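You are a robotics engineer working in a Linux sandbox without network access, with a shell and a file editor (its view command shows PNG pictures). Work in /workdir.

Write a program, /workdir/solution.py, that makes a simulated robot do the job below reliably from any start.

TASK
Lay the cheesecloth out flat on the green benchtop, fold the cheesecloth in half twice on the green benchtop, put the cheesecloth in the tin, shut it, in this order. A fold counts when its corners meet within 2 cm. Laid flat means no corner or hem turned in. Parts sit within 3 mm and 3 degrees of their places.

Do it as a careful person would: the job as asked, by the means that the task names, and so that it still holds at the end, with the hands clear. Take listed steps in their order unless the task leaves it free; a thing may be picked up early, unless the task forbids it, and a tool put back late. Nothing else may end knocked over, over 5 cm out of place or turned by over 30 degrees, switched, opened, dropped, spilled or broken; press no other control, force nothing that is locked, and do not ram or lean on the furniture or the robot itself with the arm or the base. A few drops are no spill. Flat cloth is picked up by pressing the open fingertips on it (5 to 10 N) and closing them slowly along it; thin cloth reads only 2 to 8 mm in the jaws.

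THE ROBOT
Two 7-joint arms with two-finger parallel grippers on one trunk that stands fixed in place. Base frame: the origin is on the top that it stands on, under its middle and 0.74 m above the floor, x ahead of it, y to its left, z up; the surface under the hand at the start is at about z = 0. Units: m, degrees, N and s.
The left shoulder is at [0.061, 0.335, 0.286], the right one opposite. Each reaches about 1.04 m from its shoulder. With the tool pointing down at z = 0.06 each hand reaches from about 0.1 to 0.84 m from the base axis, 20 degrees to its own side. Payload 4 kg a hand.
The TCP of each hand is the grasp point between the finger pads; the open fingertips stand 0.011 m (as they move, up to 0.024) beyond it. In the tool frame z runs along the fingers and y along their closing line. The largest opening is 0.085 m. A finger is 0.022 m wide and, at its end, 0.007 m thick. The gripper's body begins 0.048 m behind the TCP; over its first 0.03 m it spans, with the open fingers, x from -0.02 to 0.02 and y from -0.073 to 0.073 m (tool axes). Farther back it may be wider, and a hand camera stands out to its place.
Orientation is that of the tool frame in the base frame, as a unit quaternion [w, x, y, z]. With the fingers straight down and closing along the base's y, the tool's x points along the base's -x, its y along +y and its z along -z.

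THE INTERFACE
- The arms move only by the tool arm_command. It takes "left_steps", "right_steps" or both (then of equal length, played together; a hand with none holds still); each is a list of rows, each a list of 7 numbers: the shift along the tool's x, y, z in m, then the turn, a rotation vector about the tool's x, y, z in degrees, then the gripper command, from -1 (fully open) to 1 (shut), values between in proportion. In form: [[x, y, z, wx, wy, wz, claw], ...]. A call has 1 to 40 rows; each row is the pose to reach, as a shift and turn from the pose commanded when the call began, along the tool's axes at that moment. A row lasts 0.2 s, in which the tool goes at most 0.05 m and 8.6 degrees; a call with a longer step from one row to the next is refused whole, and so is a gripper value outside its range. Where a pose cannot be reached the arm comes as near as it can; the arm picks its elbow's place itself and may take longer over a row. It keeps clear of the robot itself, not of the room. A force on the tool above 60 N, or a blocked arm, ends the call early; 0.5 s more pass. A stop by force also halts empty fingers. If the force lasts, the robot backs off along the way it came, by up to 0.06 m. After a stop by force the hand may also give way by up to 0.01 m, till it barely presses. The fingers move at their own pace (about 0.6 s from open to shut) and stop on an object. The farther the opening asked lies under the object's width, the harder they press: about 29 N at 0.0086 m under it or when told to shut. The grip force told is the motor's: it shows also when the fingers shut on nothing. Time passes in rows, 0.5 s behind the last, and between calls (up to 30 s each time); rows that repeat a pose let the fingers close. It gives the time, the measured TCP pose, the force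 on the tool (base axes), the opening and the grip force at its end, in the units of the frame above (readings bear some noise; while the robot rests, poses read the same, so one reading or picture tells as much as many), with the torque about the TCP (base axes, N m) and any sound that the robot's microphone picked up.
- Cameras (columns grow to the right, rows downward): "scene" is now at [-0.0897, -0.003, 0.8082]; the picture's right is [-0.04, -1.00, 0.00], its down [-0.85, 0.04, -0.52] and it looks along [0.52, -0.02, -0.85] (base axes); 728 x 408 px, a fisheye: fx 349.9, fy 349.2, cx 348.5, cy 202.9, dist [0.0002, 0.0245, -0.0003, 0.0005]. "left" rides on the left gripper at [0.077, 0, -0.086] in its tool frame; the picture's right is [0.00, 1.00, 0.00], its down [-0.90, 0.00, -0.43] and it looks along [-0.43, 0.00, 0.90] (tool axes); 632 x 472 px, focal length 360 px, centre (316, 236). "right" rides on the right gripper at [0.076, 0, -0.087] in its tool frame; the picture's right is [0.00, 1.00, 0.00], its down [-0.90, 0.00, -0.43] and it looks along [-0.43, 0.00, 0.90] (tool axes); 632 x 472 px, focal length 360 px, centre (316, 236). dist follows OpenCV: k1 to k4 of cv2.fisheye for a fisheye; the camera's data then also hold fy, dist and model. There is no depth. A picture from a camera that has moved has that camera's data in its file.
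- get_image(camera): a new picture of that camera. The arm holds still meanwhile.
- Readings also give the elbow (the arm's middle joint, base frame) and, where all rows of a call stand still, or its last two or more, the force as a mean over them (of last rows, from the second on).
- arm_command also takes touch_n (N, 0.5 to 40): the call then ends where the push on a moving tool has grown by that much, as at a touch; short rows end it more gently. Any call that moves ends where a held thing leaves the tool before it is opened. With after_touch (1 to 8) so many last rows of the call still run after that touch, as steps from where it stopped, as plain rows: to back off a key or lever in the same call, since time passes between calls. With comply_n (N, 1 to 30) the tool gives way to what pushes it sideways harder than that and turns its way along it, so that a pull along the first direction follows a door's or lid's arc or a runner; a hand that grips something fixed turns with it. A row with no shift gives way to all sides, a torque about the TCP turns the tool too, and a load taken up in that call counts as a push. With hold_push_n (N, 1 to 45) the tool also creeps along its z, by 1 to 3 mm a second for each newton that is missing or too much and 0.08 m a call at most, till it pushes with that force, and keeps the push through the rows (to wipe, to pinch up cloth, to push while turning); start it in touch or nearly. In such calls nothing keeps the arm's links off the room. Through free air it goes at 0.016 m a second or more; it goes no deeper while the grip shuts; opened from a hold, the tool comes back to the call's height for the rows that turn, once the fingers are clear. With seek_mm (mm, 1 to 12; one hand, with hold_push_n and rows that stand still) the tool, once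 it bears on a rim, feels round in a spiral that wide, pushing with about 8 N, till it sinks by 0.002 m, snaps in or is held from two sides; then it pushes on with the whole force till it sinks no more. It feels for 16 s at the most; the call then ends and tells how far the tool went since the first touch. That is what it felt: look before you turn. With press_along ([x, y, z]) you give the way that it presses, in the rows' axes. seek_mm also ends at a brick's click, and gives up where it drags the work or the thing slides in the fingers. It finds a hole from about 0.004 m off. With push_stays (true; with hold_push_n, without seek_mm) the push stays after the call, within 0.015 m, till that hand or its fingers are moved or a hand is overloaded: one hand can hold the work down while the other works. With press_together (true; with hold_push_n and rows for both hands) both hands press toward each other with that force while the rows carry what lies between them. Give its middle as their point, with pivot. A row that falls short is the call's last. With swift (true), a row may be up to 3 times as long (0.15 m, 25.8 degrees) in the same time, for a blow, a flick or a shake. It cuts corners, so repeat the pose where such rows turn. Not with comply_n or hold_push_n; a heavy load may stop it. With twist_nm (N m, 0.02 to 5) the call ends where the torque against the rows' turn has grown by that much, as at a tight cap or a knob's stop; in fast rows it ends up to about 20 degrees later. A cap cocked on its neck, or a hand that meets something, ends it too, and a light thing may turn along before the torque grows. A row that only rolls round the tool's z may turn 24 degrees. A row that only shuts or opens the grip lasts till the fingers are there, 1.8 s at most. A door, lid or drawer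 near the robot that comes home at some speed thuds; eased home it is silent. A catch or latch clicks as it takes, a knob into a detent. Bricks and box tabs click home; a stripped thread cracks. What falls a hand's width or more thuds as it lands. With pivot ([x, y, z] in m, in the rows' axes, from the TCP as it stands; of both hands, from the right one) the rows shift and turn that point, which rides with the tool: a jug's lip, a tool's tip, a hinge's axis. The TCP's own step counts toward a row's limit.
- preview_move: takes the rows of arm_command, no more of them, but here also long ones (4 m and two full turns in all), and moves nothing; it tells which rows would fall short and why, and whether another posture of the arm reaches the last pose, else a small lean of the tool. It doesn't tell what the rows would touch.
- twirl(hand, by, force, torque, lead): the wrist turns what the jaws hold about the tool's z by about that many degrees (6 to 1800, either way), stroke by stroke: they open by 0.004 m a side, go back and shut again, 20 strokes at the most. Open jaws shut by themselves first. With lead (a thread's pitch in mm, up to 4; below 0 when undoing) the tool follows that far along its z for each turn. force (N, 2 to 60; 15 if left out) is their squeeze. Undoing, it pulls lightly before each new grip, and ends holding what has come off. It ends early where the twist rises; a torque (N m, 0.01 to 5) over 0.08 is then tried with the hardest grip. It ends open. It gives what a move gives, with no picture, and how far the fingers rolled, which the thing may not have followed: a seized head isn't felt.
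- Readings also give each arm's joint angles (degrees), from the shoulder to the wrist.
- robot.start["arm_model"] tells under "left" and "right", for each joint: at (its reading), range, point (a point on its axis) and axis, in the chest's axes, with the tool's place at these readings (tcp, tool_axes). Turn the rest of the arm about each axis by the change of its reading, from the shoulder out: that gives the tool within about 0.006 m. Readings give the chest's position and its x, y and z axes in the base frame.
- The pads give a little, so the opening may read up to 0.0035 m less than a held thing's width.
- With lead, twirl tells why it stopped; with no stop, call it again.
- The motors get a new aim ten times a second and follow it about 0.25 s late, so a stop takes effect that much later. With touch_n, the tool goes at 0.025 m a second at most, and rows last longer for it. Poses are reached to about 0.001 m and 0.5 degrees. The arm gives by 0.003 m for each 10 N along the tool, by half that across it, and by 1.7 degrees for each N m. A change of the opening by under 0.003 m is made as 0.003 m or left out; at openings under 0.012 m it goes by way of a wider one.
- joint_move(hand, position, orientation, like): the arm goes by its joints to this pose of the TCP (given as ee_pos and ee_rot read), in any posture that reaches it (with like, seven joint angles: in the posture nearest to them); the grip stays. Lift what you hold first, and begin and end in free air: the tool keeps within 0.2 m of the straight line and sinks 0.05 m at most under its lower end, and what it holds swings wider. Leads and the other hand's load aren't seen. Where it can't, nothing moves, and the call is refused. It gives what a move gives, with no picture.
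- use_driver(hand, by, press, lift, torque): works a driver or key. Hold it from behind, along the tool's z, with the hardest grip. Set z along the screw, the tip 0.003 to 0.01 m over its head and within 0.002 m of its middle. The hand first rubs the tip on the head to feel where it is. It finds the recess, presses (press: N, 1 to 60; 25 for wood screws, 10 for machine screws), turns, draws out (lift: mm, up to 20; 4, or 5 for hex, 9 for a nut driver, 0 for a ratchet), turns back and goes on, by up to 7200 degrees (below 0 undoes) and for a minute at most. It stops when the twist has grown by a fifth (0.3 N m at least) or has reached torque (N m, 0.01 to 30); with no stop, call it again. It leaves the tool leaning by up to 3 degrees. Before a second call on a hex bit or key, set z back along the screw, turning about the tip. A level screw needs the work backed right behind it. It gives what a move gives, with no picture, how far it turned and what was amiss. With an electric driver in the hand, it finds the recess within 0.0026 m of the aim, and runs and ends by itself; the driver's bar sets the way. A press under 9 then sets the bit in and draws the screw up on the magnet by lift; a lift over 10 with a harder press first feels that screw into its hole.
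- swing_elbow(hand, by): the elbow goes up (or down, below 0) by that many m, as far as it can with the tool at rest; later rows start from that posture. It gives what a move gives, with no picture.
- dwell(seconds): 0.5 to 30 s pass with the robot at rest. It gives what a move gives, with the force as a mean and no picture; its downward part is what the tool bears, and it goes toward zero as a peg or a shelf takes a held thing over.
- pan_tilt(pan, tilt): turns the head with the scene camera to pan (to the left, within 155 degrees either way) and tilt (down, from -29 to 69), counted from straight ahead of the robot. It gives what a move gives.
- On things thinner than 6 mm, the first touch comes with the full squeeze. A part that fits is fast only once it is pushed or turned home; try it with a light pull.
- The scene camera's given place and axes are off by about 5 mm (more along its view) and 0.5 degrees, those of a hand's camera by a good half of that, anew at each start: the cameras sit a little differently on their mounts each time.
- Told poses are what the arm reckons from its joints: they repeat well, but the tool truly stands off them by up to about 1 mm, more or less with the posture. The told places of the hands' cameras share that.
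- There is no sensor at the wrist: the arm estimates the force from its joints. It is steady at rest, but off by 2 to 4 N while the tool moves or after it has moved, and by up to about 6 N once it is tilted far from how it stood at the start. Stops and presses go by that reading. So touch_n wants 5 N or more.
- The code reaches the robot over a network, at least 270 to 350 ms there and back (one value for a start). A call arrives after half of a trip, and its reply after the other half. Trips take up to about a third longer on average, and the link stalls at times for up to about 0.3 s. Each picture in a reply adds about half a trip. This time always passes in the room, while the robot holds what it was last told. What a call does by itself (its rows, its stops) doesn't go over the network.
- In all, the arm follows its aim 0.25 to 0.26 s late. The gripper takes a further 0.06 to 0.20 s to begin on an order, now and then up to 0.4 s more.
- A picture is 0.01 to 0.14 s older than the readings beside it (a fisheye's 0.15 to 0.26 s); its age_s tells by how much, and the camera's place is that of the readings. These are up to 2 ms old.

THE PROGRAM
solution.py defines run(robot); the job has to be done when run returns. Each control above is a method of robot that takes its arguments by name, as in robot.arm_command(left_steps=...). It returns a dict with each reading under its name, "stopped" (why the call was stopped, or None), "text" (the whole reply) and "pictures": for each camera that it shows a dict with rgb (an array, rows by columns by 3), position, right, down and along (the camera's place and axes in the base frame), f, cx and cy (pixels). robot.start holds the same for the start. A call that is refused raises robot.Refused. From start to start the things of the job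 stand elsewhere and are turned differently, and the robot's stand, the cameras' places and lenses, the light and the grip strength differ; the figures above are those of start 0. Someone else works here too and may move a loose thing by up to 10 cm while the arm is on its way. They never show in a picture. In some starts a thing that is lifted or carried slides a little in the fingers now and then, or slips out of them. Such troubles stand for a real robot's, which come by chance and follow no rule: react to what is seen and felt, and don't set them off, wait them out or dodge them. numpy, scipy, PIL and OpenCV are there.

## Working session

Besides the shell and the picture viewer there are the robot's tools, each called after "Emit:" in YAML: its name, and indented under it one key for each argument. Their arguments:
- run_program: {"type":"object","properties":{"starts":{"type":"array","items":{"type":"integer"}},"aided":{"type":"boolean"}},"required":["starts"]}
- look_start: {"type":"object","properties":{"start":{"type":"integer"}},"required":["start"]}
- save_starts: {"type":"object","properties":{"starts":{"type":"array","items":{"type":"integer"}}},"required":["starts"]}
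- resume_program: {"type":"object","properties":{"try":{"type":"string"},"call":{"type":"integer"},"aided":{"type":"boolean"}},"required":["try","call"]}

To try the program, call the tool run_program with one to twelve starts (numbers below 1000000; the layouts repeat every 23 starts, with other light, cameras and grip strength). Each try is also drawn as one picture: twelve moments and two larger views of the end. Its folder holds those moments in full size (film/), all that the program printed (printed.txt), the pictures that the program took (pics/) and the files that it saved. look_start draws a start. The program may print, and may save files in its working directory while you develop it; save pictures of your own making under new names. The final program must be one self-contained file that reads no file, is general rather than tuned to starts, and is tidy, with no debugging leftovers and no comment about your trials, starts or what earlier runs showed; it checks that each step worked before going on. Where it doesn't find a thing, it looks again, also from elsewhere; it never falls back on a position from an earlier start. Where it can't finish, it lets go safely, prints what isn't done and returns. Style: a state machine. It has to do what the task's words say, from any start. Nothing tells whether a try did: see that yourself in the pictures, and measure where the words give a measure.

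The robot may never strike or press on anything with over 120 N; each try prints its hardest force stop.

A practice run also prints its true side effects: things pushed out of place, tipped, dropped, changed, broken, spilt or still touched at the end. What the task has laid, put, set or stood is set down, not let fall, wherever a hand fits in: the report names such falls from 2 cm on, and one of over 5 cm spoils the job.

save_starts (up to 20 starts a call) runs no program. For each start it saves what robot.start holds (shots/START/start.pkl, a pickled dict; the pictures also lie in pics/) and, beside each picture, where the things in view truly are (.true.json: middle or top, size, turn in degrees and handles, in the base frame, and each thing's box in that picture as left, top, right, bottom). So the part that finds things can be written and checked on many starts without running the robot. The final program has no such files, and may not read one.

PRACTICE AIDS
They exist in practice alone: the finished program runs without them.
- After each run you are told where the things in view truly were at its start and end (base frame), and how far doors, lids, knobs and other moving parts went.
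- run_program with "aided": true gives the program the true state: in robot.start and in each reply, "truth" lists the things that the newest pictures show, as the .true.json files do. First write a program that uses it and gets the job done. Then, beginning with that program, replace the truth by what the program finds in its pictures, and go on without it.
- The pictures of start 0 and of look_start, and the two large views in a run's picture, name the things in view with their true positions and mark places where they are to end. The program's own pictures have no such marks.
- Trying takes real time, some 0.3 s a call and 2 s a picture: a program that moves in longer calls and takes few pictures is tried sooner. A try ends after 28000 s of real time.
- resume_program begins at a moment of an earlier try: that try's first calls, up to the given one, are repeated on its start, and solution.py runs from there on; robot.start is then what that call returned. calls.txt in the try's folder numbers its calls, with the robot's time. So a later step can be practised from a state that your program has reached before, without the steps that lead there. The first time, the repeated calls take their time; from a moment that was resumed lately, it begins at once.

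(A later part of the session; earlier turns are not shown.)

```bash
cd /workdir; cat src/2_see.py
```

```text
# ---------------------------------------------------------------- pictures

def disc(radius):
    size = 2 * int(round(radius)) + 1
    return cv2.getStructuringElement(cv2.MORPH_ELLIPSE, (size, size))


def morph(mask, operation, radius):
    return cv2.morphologyEx(mask.astype(np.uint8), operation, disc(radius)).astype(bool)


def largest_contour(mask):
    contours = cv2.findContours(mask.astype(np.uint8), cv2.RETR_EXTERNAL, cv2.CHAIN_APPROX_NONE)[0]
    return max(contours, key=cv2.contourArea)[:, 0] if contours else None


class Colours:
    """What each pixel shows, from its log(G/R), log(G/B) and log(R) relative to the benchtop's."""

    def __init__(self, values, valid):
        self.values, self.valid = values, valid
        self.not_red, self.not_blue, self.light = np.moveaxis(values, -1, 0)
        bright = self.light > 0.62
        self.green = valid & ~bright & (self.not_red > -0.15) & (self.not_blue > -0.14)
        self.blue = valid & ~self.green & (self.not_blue - 0.6 * self.not_red < -0.11) & (self.not_red > -0.34)
        self.warm = valid & ~self.blue & (bright | (self.not_red < -0.17))
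        self.pale = self.warm & (self.light > 0.25)


class Grid:
    """A square raster on a level plane."""

    def __init__(self, centre, reach, step):
        self.step, self.origin = step, np.asarray(centre) - reach
        ticks = np.arange(0, 2 * reach, step)
        self.points = np.stack(np.meshgrid(ticks, ticks), axis=-1) + self.origin

    def world(self, cells):
        return self.origin + np.asarray(cells, float) * self.step

    def cells(self, points):
        return np.round((np.asarray(points) - self.origin) / self.step).astype(np.int32)

    def fill(self, polygon):
        mask = np.zeros(self.points.shape[:2], np.uint8)
        return cv2.fillPoly(mask, [self.cells(polygon)], 1).astype(bool)


class View:
    """One picture, with its camera's pose and the parts of the robot that may hide things."""

    def __init__(self, picture, bench_colour, robot_balls, on_hand):
        self.lens, self.robot_balls = picture, robot_balls
        self.told_position = np.array(picture["position"], float)
        self.told_axes = np.array([picture[name] for name in ("right", "down", "along")], float).T
        self.correct(np.zeros(6))
        red, green, blue = np.moveaxis(np.log(cv2.GaussianBlur(np.float32(picture["rgb"]), (0, 0), 0.7) + 3), -1, 0)
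        values = np.stack([green - red, green - blue, red], axis=-1)
        valid = np.ones(red.shape, bool)
        if on_hand:
            valid[int(FINGER_ROW * len(valid)):] = False
        self.bench_colour = self.find_bench_colour(values[valid][::5], bench_colour)
        self.colours = Colours(np.float32(values - self.bench_colour), valid)

    @staticmethod
    def find_bench_colour(samples, known):
        if known is None:
            lit = samples[samples[:, 2] > math.log(35)]
            greenness = lit[:, 0] + lit[:, 1]
            known = np.median(lit[greenness >= np.percentile(greenness, 90)], axis=0)
        alike = np.abs(samples[:, :2] - known[:2]).max(axis=1) < 0.07
        return np.median(samples[alike], axis=0) if alike.mean() > 0.05 else known

    def correct(self, error):
        """Allow for the way that the camera sits on its mount: a shift and a turn in its own axes."""
        self.position = self.told_position + self.told_axes @ error[:3]
        self.axes = self.told_axes @ Rotation.from_rotvec(error[3:]).as_matrix()

    def pixels(self, points, z):
        lens = self.lens
        x, y, depth = np.moveaxis((np.insert(points, 2, z, axis=-1) - self.position) @ self.axes, -1, 0)
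        if lens.get("model") == "fisheye":
            radius = np.hypot(x, y) + 1e-9
            angle = np.arctan2(radius, depth)
            scale = angle * (1 + sum(k * angle ** (2 * n + 2) for n, k in enumerate(lens["dist"]))) / radius
        else:
            scale = 1 / np.maximum(depth, 1e-3)
        return np.stack([lens["cx"] + lens["f"] * x * scale, lens["cy"] + lens.get("fy", lens["f"]) * y * scale], -1)

    def on_plane(self, pixels, z, slope=(0.0, 0.0), through=(0.0, 0.0)):
        """Where the rays of a hand camera's pixels meet a plane."""
        lens = self.lens
        rays = np.insert((pixels - [lens["cx"], lens["cy"]]) / lens["f"], 2, 1.0, axis=-1) @ self.axes.T
        normal = np.array([-slope[0], -slope[1], 1.0])
        reach = (np.array([*through, z]) - self.position) @ normal / (rays @ normal)
        return self.position[:2] + rays[..., :2] * reach[..., None]

    def shadow(self, point, z):
        """Where the line of sight through a point meets the level z, and how much it magnifies."""
        scale = (self.position[2] - z) / (self.position[2] - point[2])
        return self.position[:2] + (point[:2] - self.position[:2]) * scale, scale

    def cover(self, box, margin):
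        """The part of the benchtop that a box hides."""
        base = box.outline(margin)
        top = [self.shadow(np.array([*corner, box.z]), 0.0)[0] for corner in base]
        return cv2.convexHull(np.vstack([base, top]).astype(np.float32))[:, 0]

    def sample(self, points, z):
        where = self.pixels(points, z).astype(np.float32)
        valid = cv2.remap(self.colours.valid.astype(np.float32), where, None, cv2.INTER_LINEAR) > 0.99
        return Colours(cv2.remap(self.colours.values, where, None, cv2.INTER_LINEAR), valid)

    def from_above(self, grid, z):
        """The picture as seen from straight above, without what the robot hides."""
        seen = self.sample(grid.points, z)
        hidden = np.zeros(seen.valid.shape, np.uint8)
        for ball in self.robot_balls[self.robot_balls[:, 2] < self.position[2] - 0.12]:
            centre, scale = self.shadow(ball, z)
            radius = (1.15 * ball[3] + 0.005) * scale / grid.step
            cv2.circle(hidden, tuple(map(int, grid.cells(centre))), int(radius), 1, -1)
        return Colours(seen.values, seen.valid & (hidden == 0))


def mount_error(views, boxes):
    """How a hand camera sits on its mount, found by matching the benchtop between its pictures."""
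    grid = Grid(np.mean([view.position[:2] for view in views], axis=0), 0.42, 0.0015)
    patch, play = 24, 9
    marks, usable = [], []
    for view in views:
        seen = view.from_above(grid, 0.0)
        bench = morph(morph(seen.green, cv2.MORPH_CLOSE, 7), cv2.MORPH_ERODE, 4) & seen.valid
        for box in boxes:
            bench &= ~grid.fill(view.cover(box, 0.02))
        usable.append(cv2.erode(bench.astype(np.uint8), np.ones((2 * patch + 1,) * 2, np.uint8), borderValue=0))
        stains = cv2.GaussianBlur(np.ascontiguousarray(seen.not_red), (0, 0), 1.0)
        marks.append(stains - cv2.GaussianBlur(stains, (0, 0), 8))
    matches = []
    for i, j in itertools.combinations(range(len(views)), 2):
        pairs, edge = [], patch + play
        for row, column in itertools.product(range(edge, len(grid.points) - edge, 16), repeat=2):
            if usable[i][row, column] and usable[j][row, column]:
                fit = cv2.matchTemplate(marks[j][row - edge:row + edge + 1, column - edge:column + edge + 1],
                                        marks[i][row - patch:row + patch + 1, column - patch:column + patch + 1],
                                        cv2.TM_CCOEFF_NORMED)
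                _, best, _, (x, y) = cv2.minMaxLoc(fit)
                if best > 0.7 and 0 < x < 2 * play and 0 < y < 2 * play:
                    fine = [(a - b) / (2 * (a + b - 2 * best) - 1e-9)
                            for a, b in ((fit[y, x - 1], fit[y, x + 1]), (fit[y - 1, x], fit[y + 1, x]))]
                    pairs.append([[column, row], [column + x - play + fine[0], row + y - play + fine[1]]])
        if pairs:
            places = grid.world(pairs)
            matches.append((i, j, views[i].pixels(places[:, 0], 0.0), views[j].pixels(places[:, 1], 0.0)))
    usual = np.array([0.003] * 3 + [0.005] * 3)

    def misfit(scaled):
        for view in views:
            view.correct(scaled * usual)
        apart = [(views[i].on_plane(a, 0.0) - views[j].on_plane(b, 0.0)).ravel() / 0.001 for i, j, a, b in matches]
        return np.concatenate(apart + [scaled])

    return least_squares(misfit, np.zeros(6), loss="soft_l1").x * usual


# ---------------------------------------------------------------- finding the bench, the tin and the lid

def find_bench(view):
    grid = Grid((0.3, 0.0), 1.1, 0.004)
    green = morph(view.from_above(grid, 0.0).green, cv2.MORPH_OPEN, 4)
    _, labels, stats, _ = cv2.connectedComponentsWithStats(green.astype(np.uint8))
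    large = np.flatnonzero(stats[:, cv2.CC_STAT_AREA] * grid.step ** 2 > 0.01)
    cells = np.argwhere(np.isin(labels, large) & green)[:, ::-1]
    return bounding_rectangle(grid.world(cells)) if len(cells) * grid.step ** 2 > 0.2 else None


def refine_bench(bench, views):
    """Move each side of the benchtop's outline onto the edge that the hand camera sees."""
    lines, across = [], np.arange(-0.04, 0.04, 0.001)
    for a, b in sides(bench):
        out, shares, offsets = -leftward(unit(b - a)), [], []
        along = np.linspace(0.03, 0.97, 120)
        for view in views:
            seen = view.sample((a + np.outer(along, b - a))[:, None] + across[:, None] * out, 0.0)
            floor = ~seen.green & ~seen.blue & ~seen.pale
            clean = seen.valid.all(axis=1) & seen.green[:, :8].all(axis=1) & (floor[:, -8:].mean(axis=1) > 0.7)
            shares += list(along[clean])
            offsets += list(across[0] + 0.001 * seen.green[clean].sum(axis=1))
        start = slope = 0.0
        if len(offsets) >= 15:
            start, slope = least_squares(lambda p: np.append(p[0] + p[1] * np.array(shares) - offsets, p[1] * 0.1),
                                         [np.median(offsets), 0.0], loss="cauchy", f_scale=0.002).x
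        lines.append((a + start * out, b + (start + slope) * out))
    return np.array([crossing(lines[k - 1], lines[k]) for k in range(4)])


def crossing(first, second):
    (a, b), (c, d) = first, second
    return a + (b - a) * np.linalg.solve(np.column_stack([b - a, c - d]), c - a)[0]


def search_box(view, is_lid, near, reach, z):
    """The best place for the lid or the tin within reach of a point, or None where nothing fits."""
    size = LID if is_lid else TIN
    grid = Grid(near, reach + 0.22, 0.004)
    seen = view.from_above(grid, z)
    own = seen.blue if is_lid else seen.pale
    inside = np.float32(own) - seen.green - (seen.pale if is_lid else seen.blue)
    outside = np.float32(seen.green) - own
    seen_at_all = np.float32(seen.valid)
    stamp, best = Grid((0.0, 0.0), 0.202, 0.004), (0.0, None)
    allowed = np.linalg.norm(grid.points - near, axis=-1) < reach
    for yaw in np.arange(0, 90, 5.0):
        body = np.float32(stamp.fill(square(np.zeros(2), yaw, size)))
        ring = stamp.fill(square(np.zeros(2), yaw, size + 0.04)) - body
        body, ring = body / body.sum(), ring / ring.sum()
        score = cv2.filter2D(inside, -1, body) + 0.6 * cv2.filter2D(outside, -1, ring)
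        score /= 0.3 + 0.7 * cv2.filter2D(seen_at_all, -1, body)
        _, top, _, cell = cv2.minMaxLoc(score * allowed)
        if top > best[0]:
            best = top, Box(grid.world(cell), yaw, size, z)
    return best[1] if best[0] > 0.75 else None


def fit_box(view, guess, is_lid):
    """Fit the rim of the tin, or the lid's plate with its height and slope, to a close picture."""
    colours = view.colours
    own = morph(colours.blue if is_lid else colours.valid & ~colours.green & ~colours.blue, cv2.MORPH_OPEN, 2)
    other = morph(colours.valid & ~own if is_lid else colours.green, cv2.MORPH_OPEN, 2)
    border = (own & morph(other, cv2.MORPH_DILATE, 1)) | (other & morph(own, cv2.MORPH_DILATE, 1))
    pixels = np.argwhere(border)[:, ::-1].astype(float)

    def box_of(p):
        return replace(guess, centre=p[:2], yaw=math.degrees(p[2]), z=p[3], slope=p[4:6])

    def local(p, chosen):
        box = box_of(p)
        places = view.on_plane(chosen, box.z, box.slope, box.centre) - box.centre
        ahead = direction(box.yaw)
        return np.column_stack([places @ way * math.hypot(1, way @ box.slope) for way in (ahead, leftward(ahead))])

    def misfit(p, chosen):
        freedom = np.array([0.02, 0.02, 0.02]) if is_lid else np.array([20.0, 20.0, 20.0])
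        return np.append(np.abs(local(p, chosen)).max(axis=1) - guess.size / 2, (p[3:] - [guess.z, 0, 0]) * freedom)

    p = np.array([*guess.centre, math.radians(guess.yaw), guess.z, 0.0, 0.0])
    for band in (0.03, 0.012, 0.004, 0.003):
        place = np.abs(local(p, pixels))
        chosen = pixels[(np.abs(place.max(axis=1) - guess.size / 2) < band) & (place.min(axis=1) < 0.105)]
        if len(chosen) < 150:
            return None
        p = least_squares(misfit, p, args=(chosen,), loss="soft_l1", f_scale=band / 5, x_scale="jac").x
    place = local(p, chosen)
    on_each_axis = [np.sum(np.abs(place[:, k]) > np.abs(place[:, 1 - k])) for k in (0, 1)]
    return box_of(p) if min(on_each_axis) > 60 else None


# ---------------------------------------------------------------- finding the cloth

@dataclass
class Tip:
    """A point of the cloth's outline that may be a corner."""
    xy: np.ndarray
    inward: float
    opening: float
    arc: float
    merit: float


class Cloth:
    """The cloth's silhouette in one picture."""

    def __init__(self, grid, seen, contour):
        self.grid, self.seen = grid, seen
        points = anticlockwise(grid.world(contour))
        self.mask = grid.fill(points)
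        self.area = cv2.contourArea(points.astype(np.float32))
        self.centre = grid.points[self.mask].mean(axis=0)
        self.whole = not (morph(self.mask, cv2.MORPH_DILATE, 3) & ~seen.valid).any()
        run = np.append(0, np.cumsum([length(b - a) for a, b in sides(points)]))
        even = np.arange(0, run[-1], 0.002)
        points = np.column_stack([np.interp(even, run[:-1], points[:, k], period=run[-1]) for k in (0, 1)])
        self.outline = (np.roll(points, 1, axis=0) + points + np.roll(points, -1, axis=0)) / 3
        self.girth = 0.002 * len(self.outline)

    def angles(self, span):
        """At each point of the outline, the heading of the stretch ahead and the inner angle."""
        ahead, behind = (np.roll(self.outline, shift, axis=0) - self.outline for shift in (-span, span))
        forward = np.degrees(np.arctan2(ahead[:, 1], ahead[:, 0]))
        return forward, (np.degrees(np.arctan2(behind[:, 1], behind[:, 0])) - forward) % 360

    def tips(self):
        """The points where the outline juts out; sharp right angles have the most merit."""
        (_, fine), (forward, middle), (_, coarse) = (self.angles(span) for span in (4, 12, 24))
        blend, found = (fine + middle) / 2, []
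        for k in np.flatnonzero(middle < 150):
            if blend[k] <= blend.take(range(k - 8, k + 9), mode="wrap").min():
                merit = 1 - ramp(fine[k], 110, 175) - abs(middle[k] - 92) / 120 - abs(coarse[k] - 90) / 150
                found.append(Tip(self.outline[k], forward[k] + middle[k] / 2, middle[k], 0.002 * k, merit))
        return sorted(found, key=lambda tip: -tip.merit)

    def corners(self):
        """The corners of the four-sided figure that fits the outline, from the hems next to them."""
        corners = bounding_rectangle(self.outline)
        for band, stretch in ((0.04, 1.0), (0.015, 1.0), (0.007, 0.13)):
            hems = []
            for a, b in sides(corners):
                ahead = unit(b - a)
                along, across = (self.outline - a) @ ahead, (self.outline - a) @ leftward(ahead)
                near = (np.abs(across) < band) & (along > 0.025) & (along < length(b - a) - 0.025)
                hems.append([self.line(near & (np.abs(along - end) < stretch), (a, b)) for end in (0, length(b - a))])
            corners = np.array([crossing(hems[k - 1][1], hems[k][0]) for k in range(4)])
        return corners

    def line(self, chosen, otherwise):
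        if chosen.sum() < 15:
            return otherwise
        fit = cv2.fitLine(np.float32(self.outline[chosen] * 1000), cv2.DIST_L1, 0, 0.01, 0.01)[:, 0]
        return fit[2:] / 1000, fit[2:] / 1000 + fit[:2]

    def blunting(self, corners):
        """How far each of these corners lies from the outline."""
        return np.array([np.linalg.norm(self.outline - corner, axis=1).min() for corner in corners])

    def waviness(self, corners):
        """How far the outline strays from the four-sided figure."""
        return float(np.abs(depth_inside(corners, self.outline)).max())

    def shaped(self, long_side, short_side):
        """The corners if the silhouette is a rectangle, but for turned corners, with sides in these ranges."""
        if not self.whole or self.area < 0.9 * long_side[0] * short_side[0]:
            return None
        try:
            corners = self.corners()
        except np.linalg.LinAlgError:
            return None
        lengths = np.array([length(b - a) for a, b in sides(corners)])
        lengths = lengths if lengths[::2].sum() > lengths[1::2].sum() else np.roll(lengths, 1)
        sized = all(low < side < high for side, (low, high) in zip(lengths, (long_side, short_side) * 2))
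        skew = abs(length(corners[0] - corners[2]) - length(corners[1] - corners[3]))
        return corners if sized and skew < 0.03 and self.blunting(corners).max() < 0.045 else None

    def flaws(self, corners):
        """Where the outline falls short of the rectangle: points on the rectangle, with the outward heading."""
        found = [(corner, heading(unit(corner - corners[k - 1]) + unit(corner - corners[(k + 1) % 4])))
                 for k, corner in enumerate(corners) if self.blunting(corners)[k] > 0.012]
        for a, b in sides(corners):
            hem = np.linspace(a + 0.04 * unit(b - a), b - 0.04 * unit(b - a), 30)
            missing = self.blunting(hem)
            if missing.max() > 0.011:
                found.append((hem[missing.argmax()], heading(b - a) - 90))
        return found

    def creases(self, margin):
        """Where the cloth shades itself, more than the margin inside its outline."""
        light = cv2.GaussianBlur(np.ascontiguousarray(self.seen.light), (0, 0), 1.2)
        shade = cv2.morphologyEx(light, cv2.MORPH_BLACKHAT, disc(10))
        return self.grid.points[(shade > 0.13) & morph(self.mask, cv2.MORPH_ERODE, margin / self.grid.step)]


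def find_cloth(view, grid, bench, boxes, z=0.002):
    """The largest pale thing on the benchtop that is none of the boxes."""
    seen = view.from_above(grid, z)
    cell = 0.001 / grid.step
    free = morph(grid.fill(bench), cv2.MORPH_DILATE, 4 * cell) | (seen.light > 0.4)
    free &= depth_inside(bench, grid.points) > -0.12
    for box in boxes:
        free &= ~grid.fill(view.cover(box, 0.005))
    core = morph(seen.pale & free, cv2.MORPH_OPEN, 2)
    near_core = morph(core, cv2.MORPH_CLOSE, 10 * cell) | morph(core, cv2.MORPH_DILATE, 2 * cell)
    contour = largest_contour(near_core & seen.warm & free & (grid.fill(bench) | seen.pale))
    if contour is None or cv2.contourArea(contour) * grid.step ** 2 < 0.003:
        return None
    return Cloth(grid, seen, contour)


def find_cloth_in_tin(view, tin):
    """The cloth on the tin's floor, which it is redder or yellower than."""
    grid = Grid(tin.centre, 0.19, 0.001)
    seen = view.from_above(grid, TIN_FLOOR + 0.005)
    floor = grid.fill(tin.outline(-0.008)) & seen.valid
    warmth = cv2.GaussianBlur(seen.not_blue - 1.2 * seen.not_red, (0, 0), 2)
    levels = np.uint8(np.clip(warmth[floor] * 400, 0, 255))
    low, high = np.percentile(levels, (10, 75))
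    contour = largest_contour(morph(floor & (warmth * 400 > (low + high) / 2), cv2.MORPH_OPEN, 6))
    if high - low < 14 or contour is None or cv2.contourArea(contour) * grid.step ** 2 < 0.003:
        return None
    return Cloth(grid, seen, contour)


class Eyes:
    """Takes the pictures and keeps track of the benchtop, the tin and the lid."""

    def __init__(self, robot, arms):
        self.robot, self.arms = robot, arms
        self.bench_colour, self.mount = {}, {}
        self.bench = self.tin = self.lid = self.hand = None

    def view(self, camera):
        picture = self.robot.get_image(camera=camera)["pictures"][camera]
        balls = np.vstack([POST_BALLS[POST_BALLS[:, 2] < 0.33], *map(self.arms.balls, HANDS)])
        view = View(picture, self.bench_colour.get(camera), balls, camera in HANDS)
        view.correct(self.mount.get(camera, np.zeros(6)))
        self.bench_colour.setdefault(camera, view.bench_colour)
        return view

    def overviews(self):
        """Scene pictures with the arms out of the way, from one direction of the head after another."""
        self.arms.travel({hand: rest_pose(hand, 65) for hand in HANDS})
        for pan, tilt in ((0, 62), (30, 55), (-30, 55), (0, 45)):
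            self.arms.take(self.robot.pan_tilt(pan=pan, tilt=tilt))
            yield self.view("scene")

    def look_down(self, target, height, yaw=0.0, period=30.0, hand=None):
        """A picture from straight above the target, by the calibrated hand if that reaches."""
        options = {each: viewpoint(each, target, height, yaw, period) for each in ([hand] if hand else HANDS)}
        hand = min(options, key=lambda each: options[each][0] - 0.7 * (each == self.hand))
        self.arms.travel({each: options[each][1] if each == hand else rest_pose(each) for each in HANDS})
        return self.view(hand)

    def survey(self):
        """Find the benchtop, the tin and the lid in the scene camera's pictures."""
        tin = lid = None
        for view in self.overviews():
            self.bench = find_bench(view) if self.bench is None else self.bench
            if self.bench is not None:
                tin = tin or search_box(view, False, self.bench.mean(axis=0), 0.65, TIN_RIM / 2)
                lid = lid or search_box(view, True, self.bench.mean(axis=0), 0.65, LID_PLATE)
            if lid and self.tin and clearance(lid.outline(), self.tin.outline()) < 0:
                tin = self.tin
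            if tin and lid:
                self.tin, self.lid = replace(tin, z=TIN_RIM), lid
                return
        raise Setback("the benchtop, the tin or the lid is not to be seen")

    def calibrate(self):
        """Learn how the camera of the hand nearest to the tin sits, and where the benchtop ends."""
        hand = self.hand = min(HANDS, key=lambda each: abs(length(self.tin.centre - SHOULDER[each][:2]) - 0.4))
        middle = np.array([0.38, 0.08 * SIDE[hand]])
        easy = easiest_yaw(hand, middle)
        views = [self.look_down(middle + shift, height, easy + turn, 360.0, hand) for shift, height, turn in (
            ((0.04, 0.0), 0.55, 85 * SIDE[hand]), ((-0.04, 0.0), 0.38, 0.0), ((0.0, 0.08 * SIDE[hand]), 0.5, -85 * SIDE[hand]))]
        self.mount[hand] = mount_error(views, [self.tin, self.lid])
        for view in views:
            view.correct(self.mount[hand])
        self.bench = refine_bench(self.bench, views)

    def measure(self, box, is_lid, hand):
        """The tin or the lid as a close picture shows it, and that picture."""
        for _ in range(3):
            view = self.look_down(box.centre, box.z + 0.42, box.yaw, 90.0, hand)
            found = search_box(view, is_lid, box.centre, 0.14, box.z)
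            if found is None:
                break
            aimed, box = length(found.centre - box.centre) < 0.04, found
            fitted = fit_box(view, found, is_lid)
            if fitted and aimed:
                lies_flat = is_lid and abs(fitted.z - LID_PLATE) < 0.005 and fitted.tilt() < 1.5
                return replace(fitted, z=LID_PLATE, slope=(0.0, 0.0)) if lies_flat else fitted, view
        raise Lost("the lid is not where it was" if is_lid else "the tin is not where it was")

    def boxes_moved(self, view):
        """Whether bare benchtop shows where the tin or the lid should be."""
        for box in (self.tin, self.lid):
            grid = Grid(box.centre, 0.18, 0.004)
            if view.from_above(grid, box.z).green[grid.fill(box.outline(-0.02))].mean() > 0.04:
                return True
        return False

    def cloth_in(self, view, centre, reach, step):
        return find_cloth(view, Grid(centre, reach, step), self.bench, [self.tin, self.lid])

    def search_cloth(self):
        """Where the scene camera sees the cloth on the benchtop, or None."""
        for view in self.overviews():
            cloth = self.cloth_in(view, self.bench.mean(axis=0), 0.75, 0.002)
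            if cloth and cloth.area > 0.008:
                return cloth
        return None
```

```bash
cd /workdir; cat src/3_plan.py
```

```text
# ---------------------------------------------------------------- planning

BITE, HEM_MARGIN, SIDE_MARGIN = 0.031, 0.006, 0.015
HEM_DROP, DIAGONAL_DROP = CLOTH - BITE, 0.26
NARROWEST_HOLD, WIDEST_HOLD = 0.22, 0.43
LID_ROOM = 0.035


@dataclass
class Pinch:
    """An open hand on the cloth, and the anchor, where its fingers meet when they are shut.

    At a hem the outer finger starts beside the cloth and ploughs all layers against the inner
    one. With top_only both fingers start on the cloth and gather its top layer alone.
    """
    pose: Pose
    anchor: np.ndarray
    inward: float
    cost: float
    top_only: bool


def pinches_at(hand, anchor, inward, bite=BITE, top_only=False, tilt=3.0):
    """The ways in which a hand can pinch at the anchor, closing along the inward heading.

    The tilt lowers the outer finger, or below 0 the inner one.
    """
    way, gap = direction(inward), bite + HEM_MARGIN
    centre, lean = (anchor, 0 * way) if top_only else (anchor - way * gap / 2, -tilt * way)
    options = [eased(hand, Pose(centre, 0.0, yaw, gap, lean)) for yaw in yaw_choices(hand, centre, inward + 90, 180)]
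    return [Pinch(pose, anchor, inward, cost, top_only) for cost, pose in options]


def strokes_at(hand, edge, outward, reach):
    """The ways to iron up to an edge: a pinch in reverse, whose inner finger pins the cloth."""
    return pinches_at(hand, edge - reach * direction(outward), outward + 180, reach, tilt=-1.5)


def fingers_fit(pinch, eyes):
    """Whether the fingers come down on the benchtop and clear of the tin and the lid."""
    along, across = direction(pinch.inward), leftward(direction(pinch.inward))

    def footprint(half_length, half_width):
        return np.array([pinch.pose.xy + a * half_length * along + b * half_width * across
                         for a, b in ((1, 1), (-1, 1), (-1, -1), (1, -1))])

    half = pinch.pose.gap / 2
    return (depth_inside(eyes.bench, footprint(half + 0.002, 0.003)).min() > 0
            and clearance(footprint(half + 0.028, 0.02 + length(pinch.pose.lean) * 0.0008), eyes.tin.outline()) > 0
            and clearance(footprint(half + 0.015, 0.016), eyes.lid.outline()) > 0)


def leaned_apart(pinches):
    """The pinches with the wrists leaned away from each other as far as they need, and the cost of it all."""
    options = []
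    for angle in (0, 8, 16, 24):
        poses = {}
        for hand, pinch in pinches.items():
            way = direction(pinch.pose.yaw)
            away = pinch.anchor - np.mean([other.anchor for other in pinches.values()], axis=0)
            poses[hand] = pinch.pose.but(lean=np.add(pinch.pose.lean, way * angle * np.sign(way @ away)))
        tight = crowding(poses)
        costs = [tight] + [strain(hand, pose) + length(pose.lean) * 0.015 for hand, pose in poses.items()]
        options.append((costs, {hand: replace(pinches[hand], pose=pose) for hand, pose in poses.items()}))
        if tight == 0:
            break
    return min(options, key=lambda option: total(option[0]))


def total(costs):
    """The cost of several demands together; without end where one of them cannot be met."""
    return sum(cost ** 2 for cost in costs) if max(costs) < 1 else math.inf


@dataclass
class Workplace:
    """Where the flat cloth is to lie, the way it is laid, and the run-up that the arms allow."""
    centre: np.ndarray
    yaw: float
    run_up: float

    def point(self, ahead, left):
        return self.centre + ahead * direction(self.yaw) + left * direction(self.yaw + 90)

    def outline(self):
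        return square(self.centre, self.yaw, CLOTH)

    def stages(self, drop=HEM_DROP):
        """Laying cloth that hangs by that drop: how far the hands are from their goal, and how high.

        The free hem touches down on a shallow slope, so that it trails and is not tucked under.
        """
        if OLD_LAYING:
            return [(min(back, self.run_up - max(0.0, HEM_DROP - z)), z) for back, z in
                    ((0.40, 0.38), (0.345, 0.315), (0.21, 0.14), (0.09, 0.04), (0.02, 0.012), (0.0, 0.006))]
        return ((self.run_up, HEM_DROP + 0.05), (self.run_up - 0.005, drop + 0.016),
                (max(self.run_up - 0.125, drop - 0.04), drop - 0.034), (0.16, 0.14), (0.06, 0.04), (0.02, 0.012), (0.0, 0.006))

    def holding(self, hand, span, yaw, stage):
        """The cost and the pose of a hand at a stage of the laying, that span from the other hand."""
        back, z = stage
        return eased(hand, Pose(self.point(CLOTH / 2 - BITE - back, SIDE[hand] * span / 2), z, yaw, 0.0), z < 0.1)

    def reach_costs(self):
        """What it costs the arms to hang the cloth up here and to pinch its near and its far corners."""
        costs = []
        for back, z in (self.stages()[0], (CLOTH - 2 * BITE, 0.0), (0.0, 0.0)):
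            spots = {hand: self.point(CLOTH / 2 - BITE - back, SIDE[hand] * (CLOTH / 2 - SIDE_MARGIN)) for hand in HANDS}
            options = {hand: easiest(hand, Pose(spots[hand], z, self.yaw + 90, 0.0), 180, z < 0.1) for hand in HANDS}
            costs += [cost for cost, _ in options.values()] + [crowding({hand: options[hand][1] for hand in HANDS})]
        return costs


def workplaces(eyes):
    """Places for the flat cloth, by the room round them and the ease of reach. The lid may have to make way."""
    roomy = []
    for x, y, yaw in itertools.product(np.arange(0.28, 0.56, 0.015), np.arange(-0.18, 0.19, 0.02), range(-45, 46, 15)):
        place = Workplace(np.array([x, y]), float(yaw), 0.0)
        outline = place.outline()
        edge = ramp(depth_inside(eyes.bench, outline).min(), 0.045, 0.012)
        near_tin = ramp(clearance(outline, eyes.tin.outline()), 0.08, 0.025) if edge < 1 else 1
        if near_tin < 1:
            near_lid = ramp(clearance(outline, eyes.lid.outline()), 0.06, LID_ROOM)
            near_posts = max(ramp(length(place.point(-0.16, SIDE[hand] * 0.16) - SHOULDER[hand][:2]), 0.27, 0.1)
                             for hand in HANDS)
            room = edge ** 2 + near_tin ** 2 + 0.3 * min(near_lid, 1) + 0.02 * near_lid + abs(yaw) / 70 + 8 * y ** 2
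            roomy.append((room + near_posts ** 2, room, place))
    rated = []
    for _, room, place in sorted(roomy, key=lambda entry: entry[0])[:60]:
        for run_up in (0.43, 0.40, 0.37, 0.34):
            option = replace(place, run_up=run_up)
            costs = np.array(option.reach_costs())
            rated.append((room + (costs ** 2).sum() + 10 * ramp(costs.max(), 0.9, 1.9) + 5 * (0.43 - run_up), option))
            if costs[:3].max() < 0.3:
                break
    return [place for _, place in sorted(rated, key=lambda entry: entry[0])]


def tip_pinches(hand, tip, sense, top_only):
    """The ways to pinch a tip. A square one is pinched across the hem that follows (sense 1) or precedes it."""
    turn = sense * max(0.0, 45 - max(0.0, abs(tip.opening - 90) - 10))
    depth = 0.05 if top_only else 0.035 + 0.015 * ramp(tip.opening, 70, 40)
    anchor = tip.xy + depth * direction(tip.inward + 0.42 * turn)
    return pinches_at(hand, anchor, tip.inward + turn, top_only=top_only)


def hem_doubt(cloth, tips, start, end):
    """How unlikely it is that two tips, the end anticlockwise from the start, are the ends of one hem."""
    arc = (end.arc - start.arc) % cloth.girth
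    passed = [tip.merit for tip in tips if 0 < (tip.arc - start.arc) % cloth.girth < arc]
    usual = min(CLOTH, cloth.girth / 4)
    return (2 - start.merit - end.merit + 0.6 * max(passed + [0.0]) + ramp(arc, usual + 0.04, usual + 0.22)
            + ramp(arc / usual, 0.8, 0.25) + ramp(length(end.xy - start.xy), CLOTH + 0.015, CLOTH + 0.07))


def best_hem_grip(cloth, place, eyes, bias, top_only):
    """The two-handed grip on the tips that most likely end one hem: the pinches and the yaws to lay it with.

    bias(start, end) adds to the doubt about two tips, and top_only(tip) tells how to pinch one.
    Laying the cloth turned over leaves the pinched pleats on top, where they can be ironed.
    """
    tips = cloth.tips()[:8]
    light = [top_only(tip) for tip in tips]
    unturned = 0.15 + ramp(cloth.area / CLOTH ** 2, 0.6, 0.95)

    def reachable(hand, k, sense):
        return [pinch for pinch in tip_pinches(hand, tips[k], sense, light[k]) if fingers_fit(pinch, eyes)]

    best = math.inf, None
    for doubt, first, second in sorted((hem_doubt(cloth, tips, tips[a], tips[b]) + bias(tips[a], tips[b]), a, b)
                                       for a, b in itertools.permutations(range(len(tips)), 2)):
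        if doubt > best[0]:
            break
        for turned_over in (True, False):
            left, right = ((first, 1), (second, -1)) if turned_over else ((second, -1), (first, 1))
            for pair in itertools.product(reachable("left", *left), reachable("right", *right)):
                cost, grip = hem_grip(dict(zip(HANDS, pair)), place, turned_over)
                best = min(best, (doubt + cost + (0 if turned_over else unturned), grip), key=lambda option: option[0])
    return best[1]


def hem_grip(pinches, place, turned_over):
    """The cost of lifting and laying the cloth with these pinches, and the grip."""
    apart = pinches["left"].anchor - pinches["right"].anchor
    swing = abs(wrap(heading(apart) - place.yaw - 90))
    if swing > 115 or max(pinch.cost for pinch in pinches.values()) > 1:
        return math.inf, None
    costs, pinches = leaned_apart(pinches)
    inward, span = place.yaw + (0 if turned_over else 180), max(length(apart), NARROWEST_HOLD)
    yaws, hang = {}, {}
    for hand, pinch in pinches.items():
        wanted = pinch.pose.yaw + wrap(inward - pinch.inward)
        middle = easiest_yaw(hand, place.point(0.0, SIDE[hand] * span / 2))
        yaws[hand] = float(np.clip(wanted, middle - 135, middle + 135))
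        (high, hang[hand]), (low, _) = (place.holding(hand, span, yaws[hand], place.stages()[k]) for k in (0, -1))
        costs += [high, low, abs(wanted - yaws[hand]) / 60]
    costs.append(max(crowding({hand: between(pinches[hand].pose, hang[hand], share) for hand in HANDS})
                     for share in (0.25, 0.5, 0.75, 1)))
    return 0.4 * total(costs) + (swing / 180) ** 2, (pinches, yaws)


@dataclass
class Fold:
    """A way to fold: the pinches, the poses where they let go, and where the cloth will then lie."""
    cost: float
    pinches: dict
    goals: dict
    bite: float
    targets: np.ndarray
    across: np.ndarray
    centre: np.ndarray


def fold_grips(lifted, targets, spots, bite, eyes):
    """The cheapest pinches on the hem between the lifted corners, with the poses that lay it on the targets.

    Spots tells for each hand at what share of the hem it pinches. Returns the cost, the pinches and the poses.
    """
    across = unit(targets.mean(axis=0) - lifted.mean(axis=0))
    choices = []
    for hand, share in spots.items():
        anchor, goal = (ends[0] + share * (ends[1] - ends[0]) + sign * bite * across
                        for ends, sign in ((lifted, 1), (targets, -1)))
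        choices.append([(hand, pinch, *eased(hand, Pose(goal, 0.0, pinch.pose.yaw, 0.0)))
                        for pinch in pinches_at(hand, anchor, heading(across), bite) if fingers_fit(pinch, eyes)])
    options = [(math.inf, None, None)]
    for choice in itertools.product(*choices):
        pinches, goals = {hand: pinch for hand, pinch, _, _ in choice}, {hand: goal for hand, _, _, goal in choice}
        costs = [cost for _, pinch, end, _ in choice for cost in (pinch.cost, end)]
        costs += [crowding({hand: pinch.pose for hand, pinch in pinches.items()}), crowding(goals)]
        options.append((total(costs), pinches, goals))
    return min(options, key=lambda option: option[0])


def knob_pose(lid, yaw, lean):
    """The open hand round the knob of a lid, leaning toward its yaw."""
    knob = lid.centre - 0.02 * np.array(lid.slope)
    return Pose(knob - direction(yaw) * 0.019 * math.sin(math.radians(lean)),
                lid.z + 0.005 + abs(lean) * 0.0002 + 0.03 * length(lid.slope), yaw, 0.075, direction(yaw) * lean)


def lid_grip(hand, lid, goal):
    """The cheapest grip that takes the lid to the goal: its cost, its first pose and its last."""
    options = []
    turn = wrap(goal.yaw - lid.yaw, 90)
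    for lean in (0, 10, -10, 20, -20):
        for yaw in yaw_choices(hand, lid.centre, lid.yaw, 22.5):
            start, end = knob_pose(lid, yaw, lean), knob_pose(goal, yaw + turn, lean)
            cost = max(strain(hand, start), strain(hand, end)) + abs(lean) * 0.025 + 2 * abs(direction(yaw) @ lid.slope)
            options.append((cost + abs(yaw - easiest_yaw(hand, lid.centre)) / 2000, start, end))
        if min(option[0] for option in options) < 0.25:
            break
    return min(options, key=lambda option: option[0])


def lid_move(eyes, keep_clear, to_hand=None):
    """A hand and a near, free spot for the lid, which to_hand must reach if it is given. None if there is none."""
    def reach(hand, lid):
        return easiest(hand, knob_pose(lid, 0.0, 0), 60)[0]

    posts = [square(foot, 0.0, 0.1) for foot in (np.zeros(2), *(SHOULDER[hand][:2] for hand in HANDS))]
    along, across = eyes.bench[1] - eyes.bench[0], eyes.bench[3] - eyes.bench[0]
    spots = []
    for a, b in itertools.product(*(np.arange(LID / 2 - 0.015, length(way) - LID / 2 + 0.02, 0.015)
                                    for way in (along, across))):
        spot = Box(eyes.bench[0] + a * unit(along) + b * unit(across), heading(along), LID, LID_PLATE)
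        cramp = max(ramp(depth_inside(eyes.bench, spot.outline()).min(), 0.02, -0.025),
                    *(ramp(clearance(spot.outline(), other), 0.05, 0.01)
                      for other in (eyes.tin.outline(), *posts, *keep_clear)))
        remote = ramp(length(spot.centre - SHOULDER[to_hand][:2]), 0.56, 0.8) if to_hand else 0.0
        spots += [(cramp ** 2 + remote + length(spot.centre - eyes.lid.centre), spot)] if cramp < 1 else []
    taking, options = {hand: reach(hand, eyes.lid) for hand in HANDS}, []
    for (cost, spot), hand in itertools.product(sorted(spots, key=lambda entry: entry[0]), HANDS):
        if taking[hand] < 1 and all(cost < option[0] for option in options):
            effort = total([taking[hand], reach(hand, spot), reach(to_hand or hand, spot)])
            options += [(cost + 2 * effort, hand, spot)] if effort < math.inf else []
    return min(options, key=lambda option: option[0])[1:] if options else None
```

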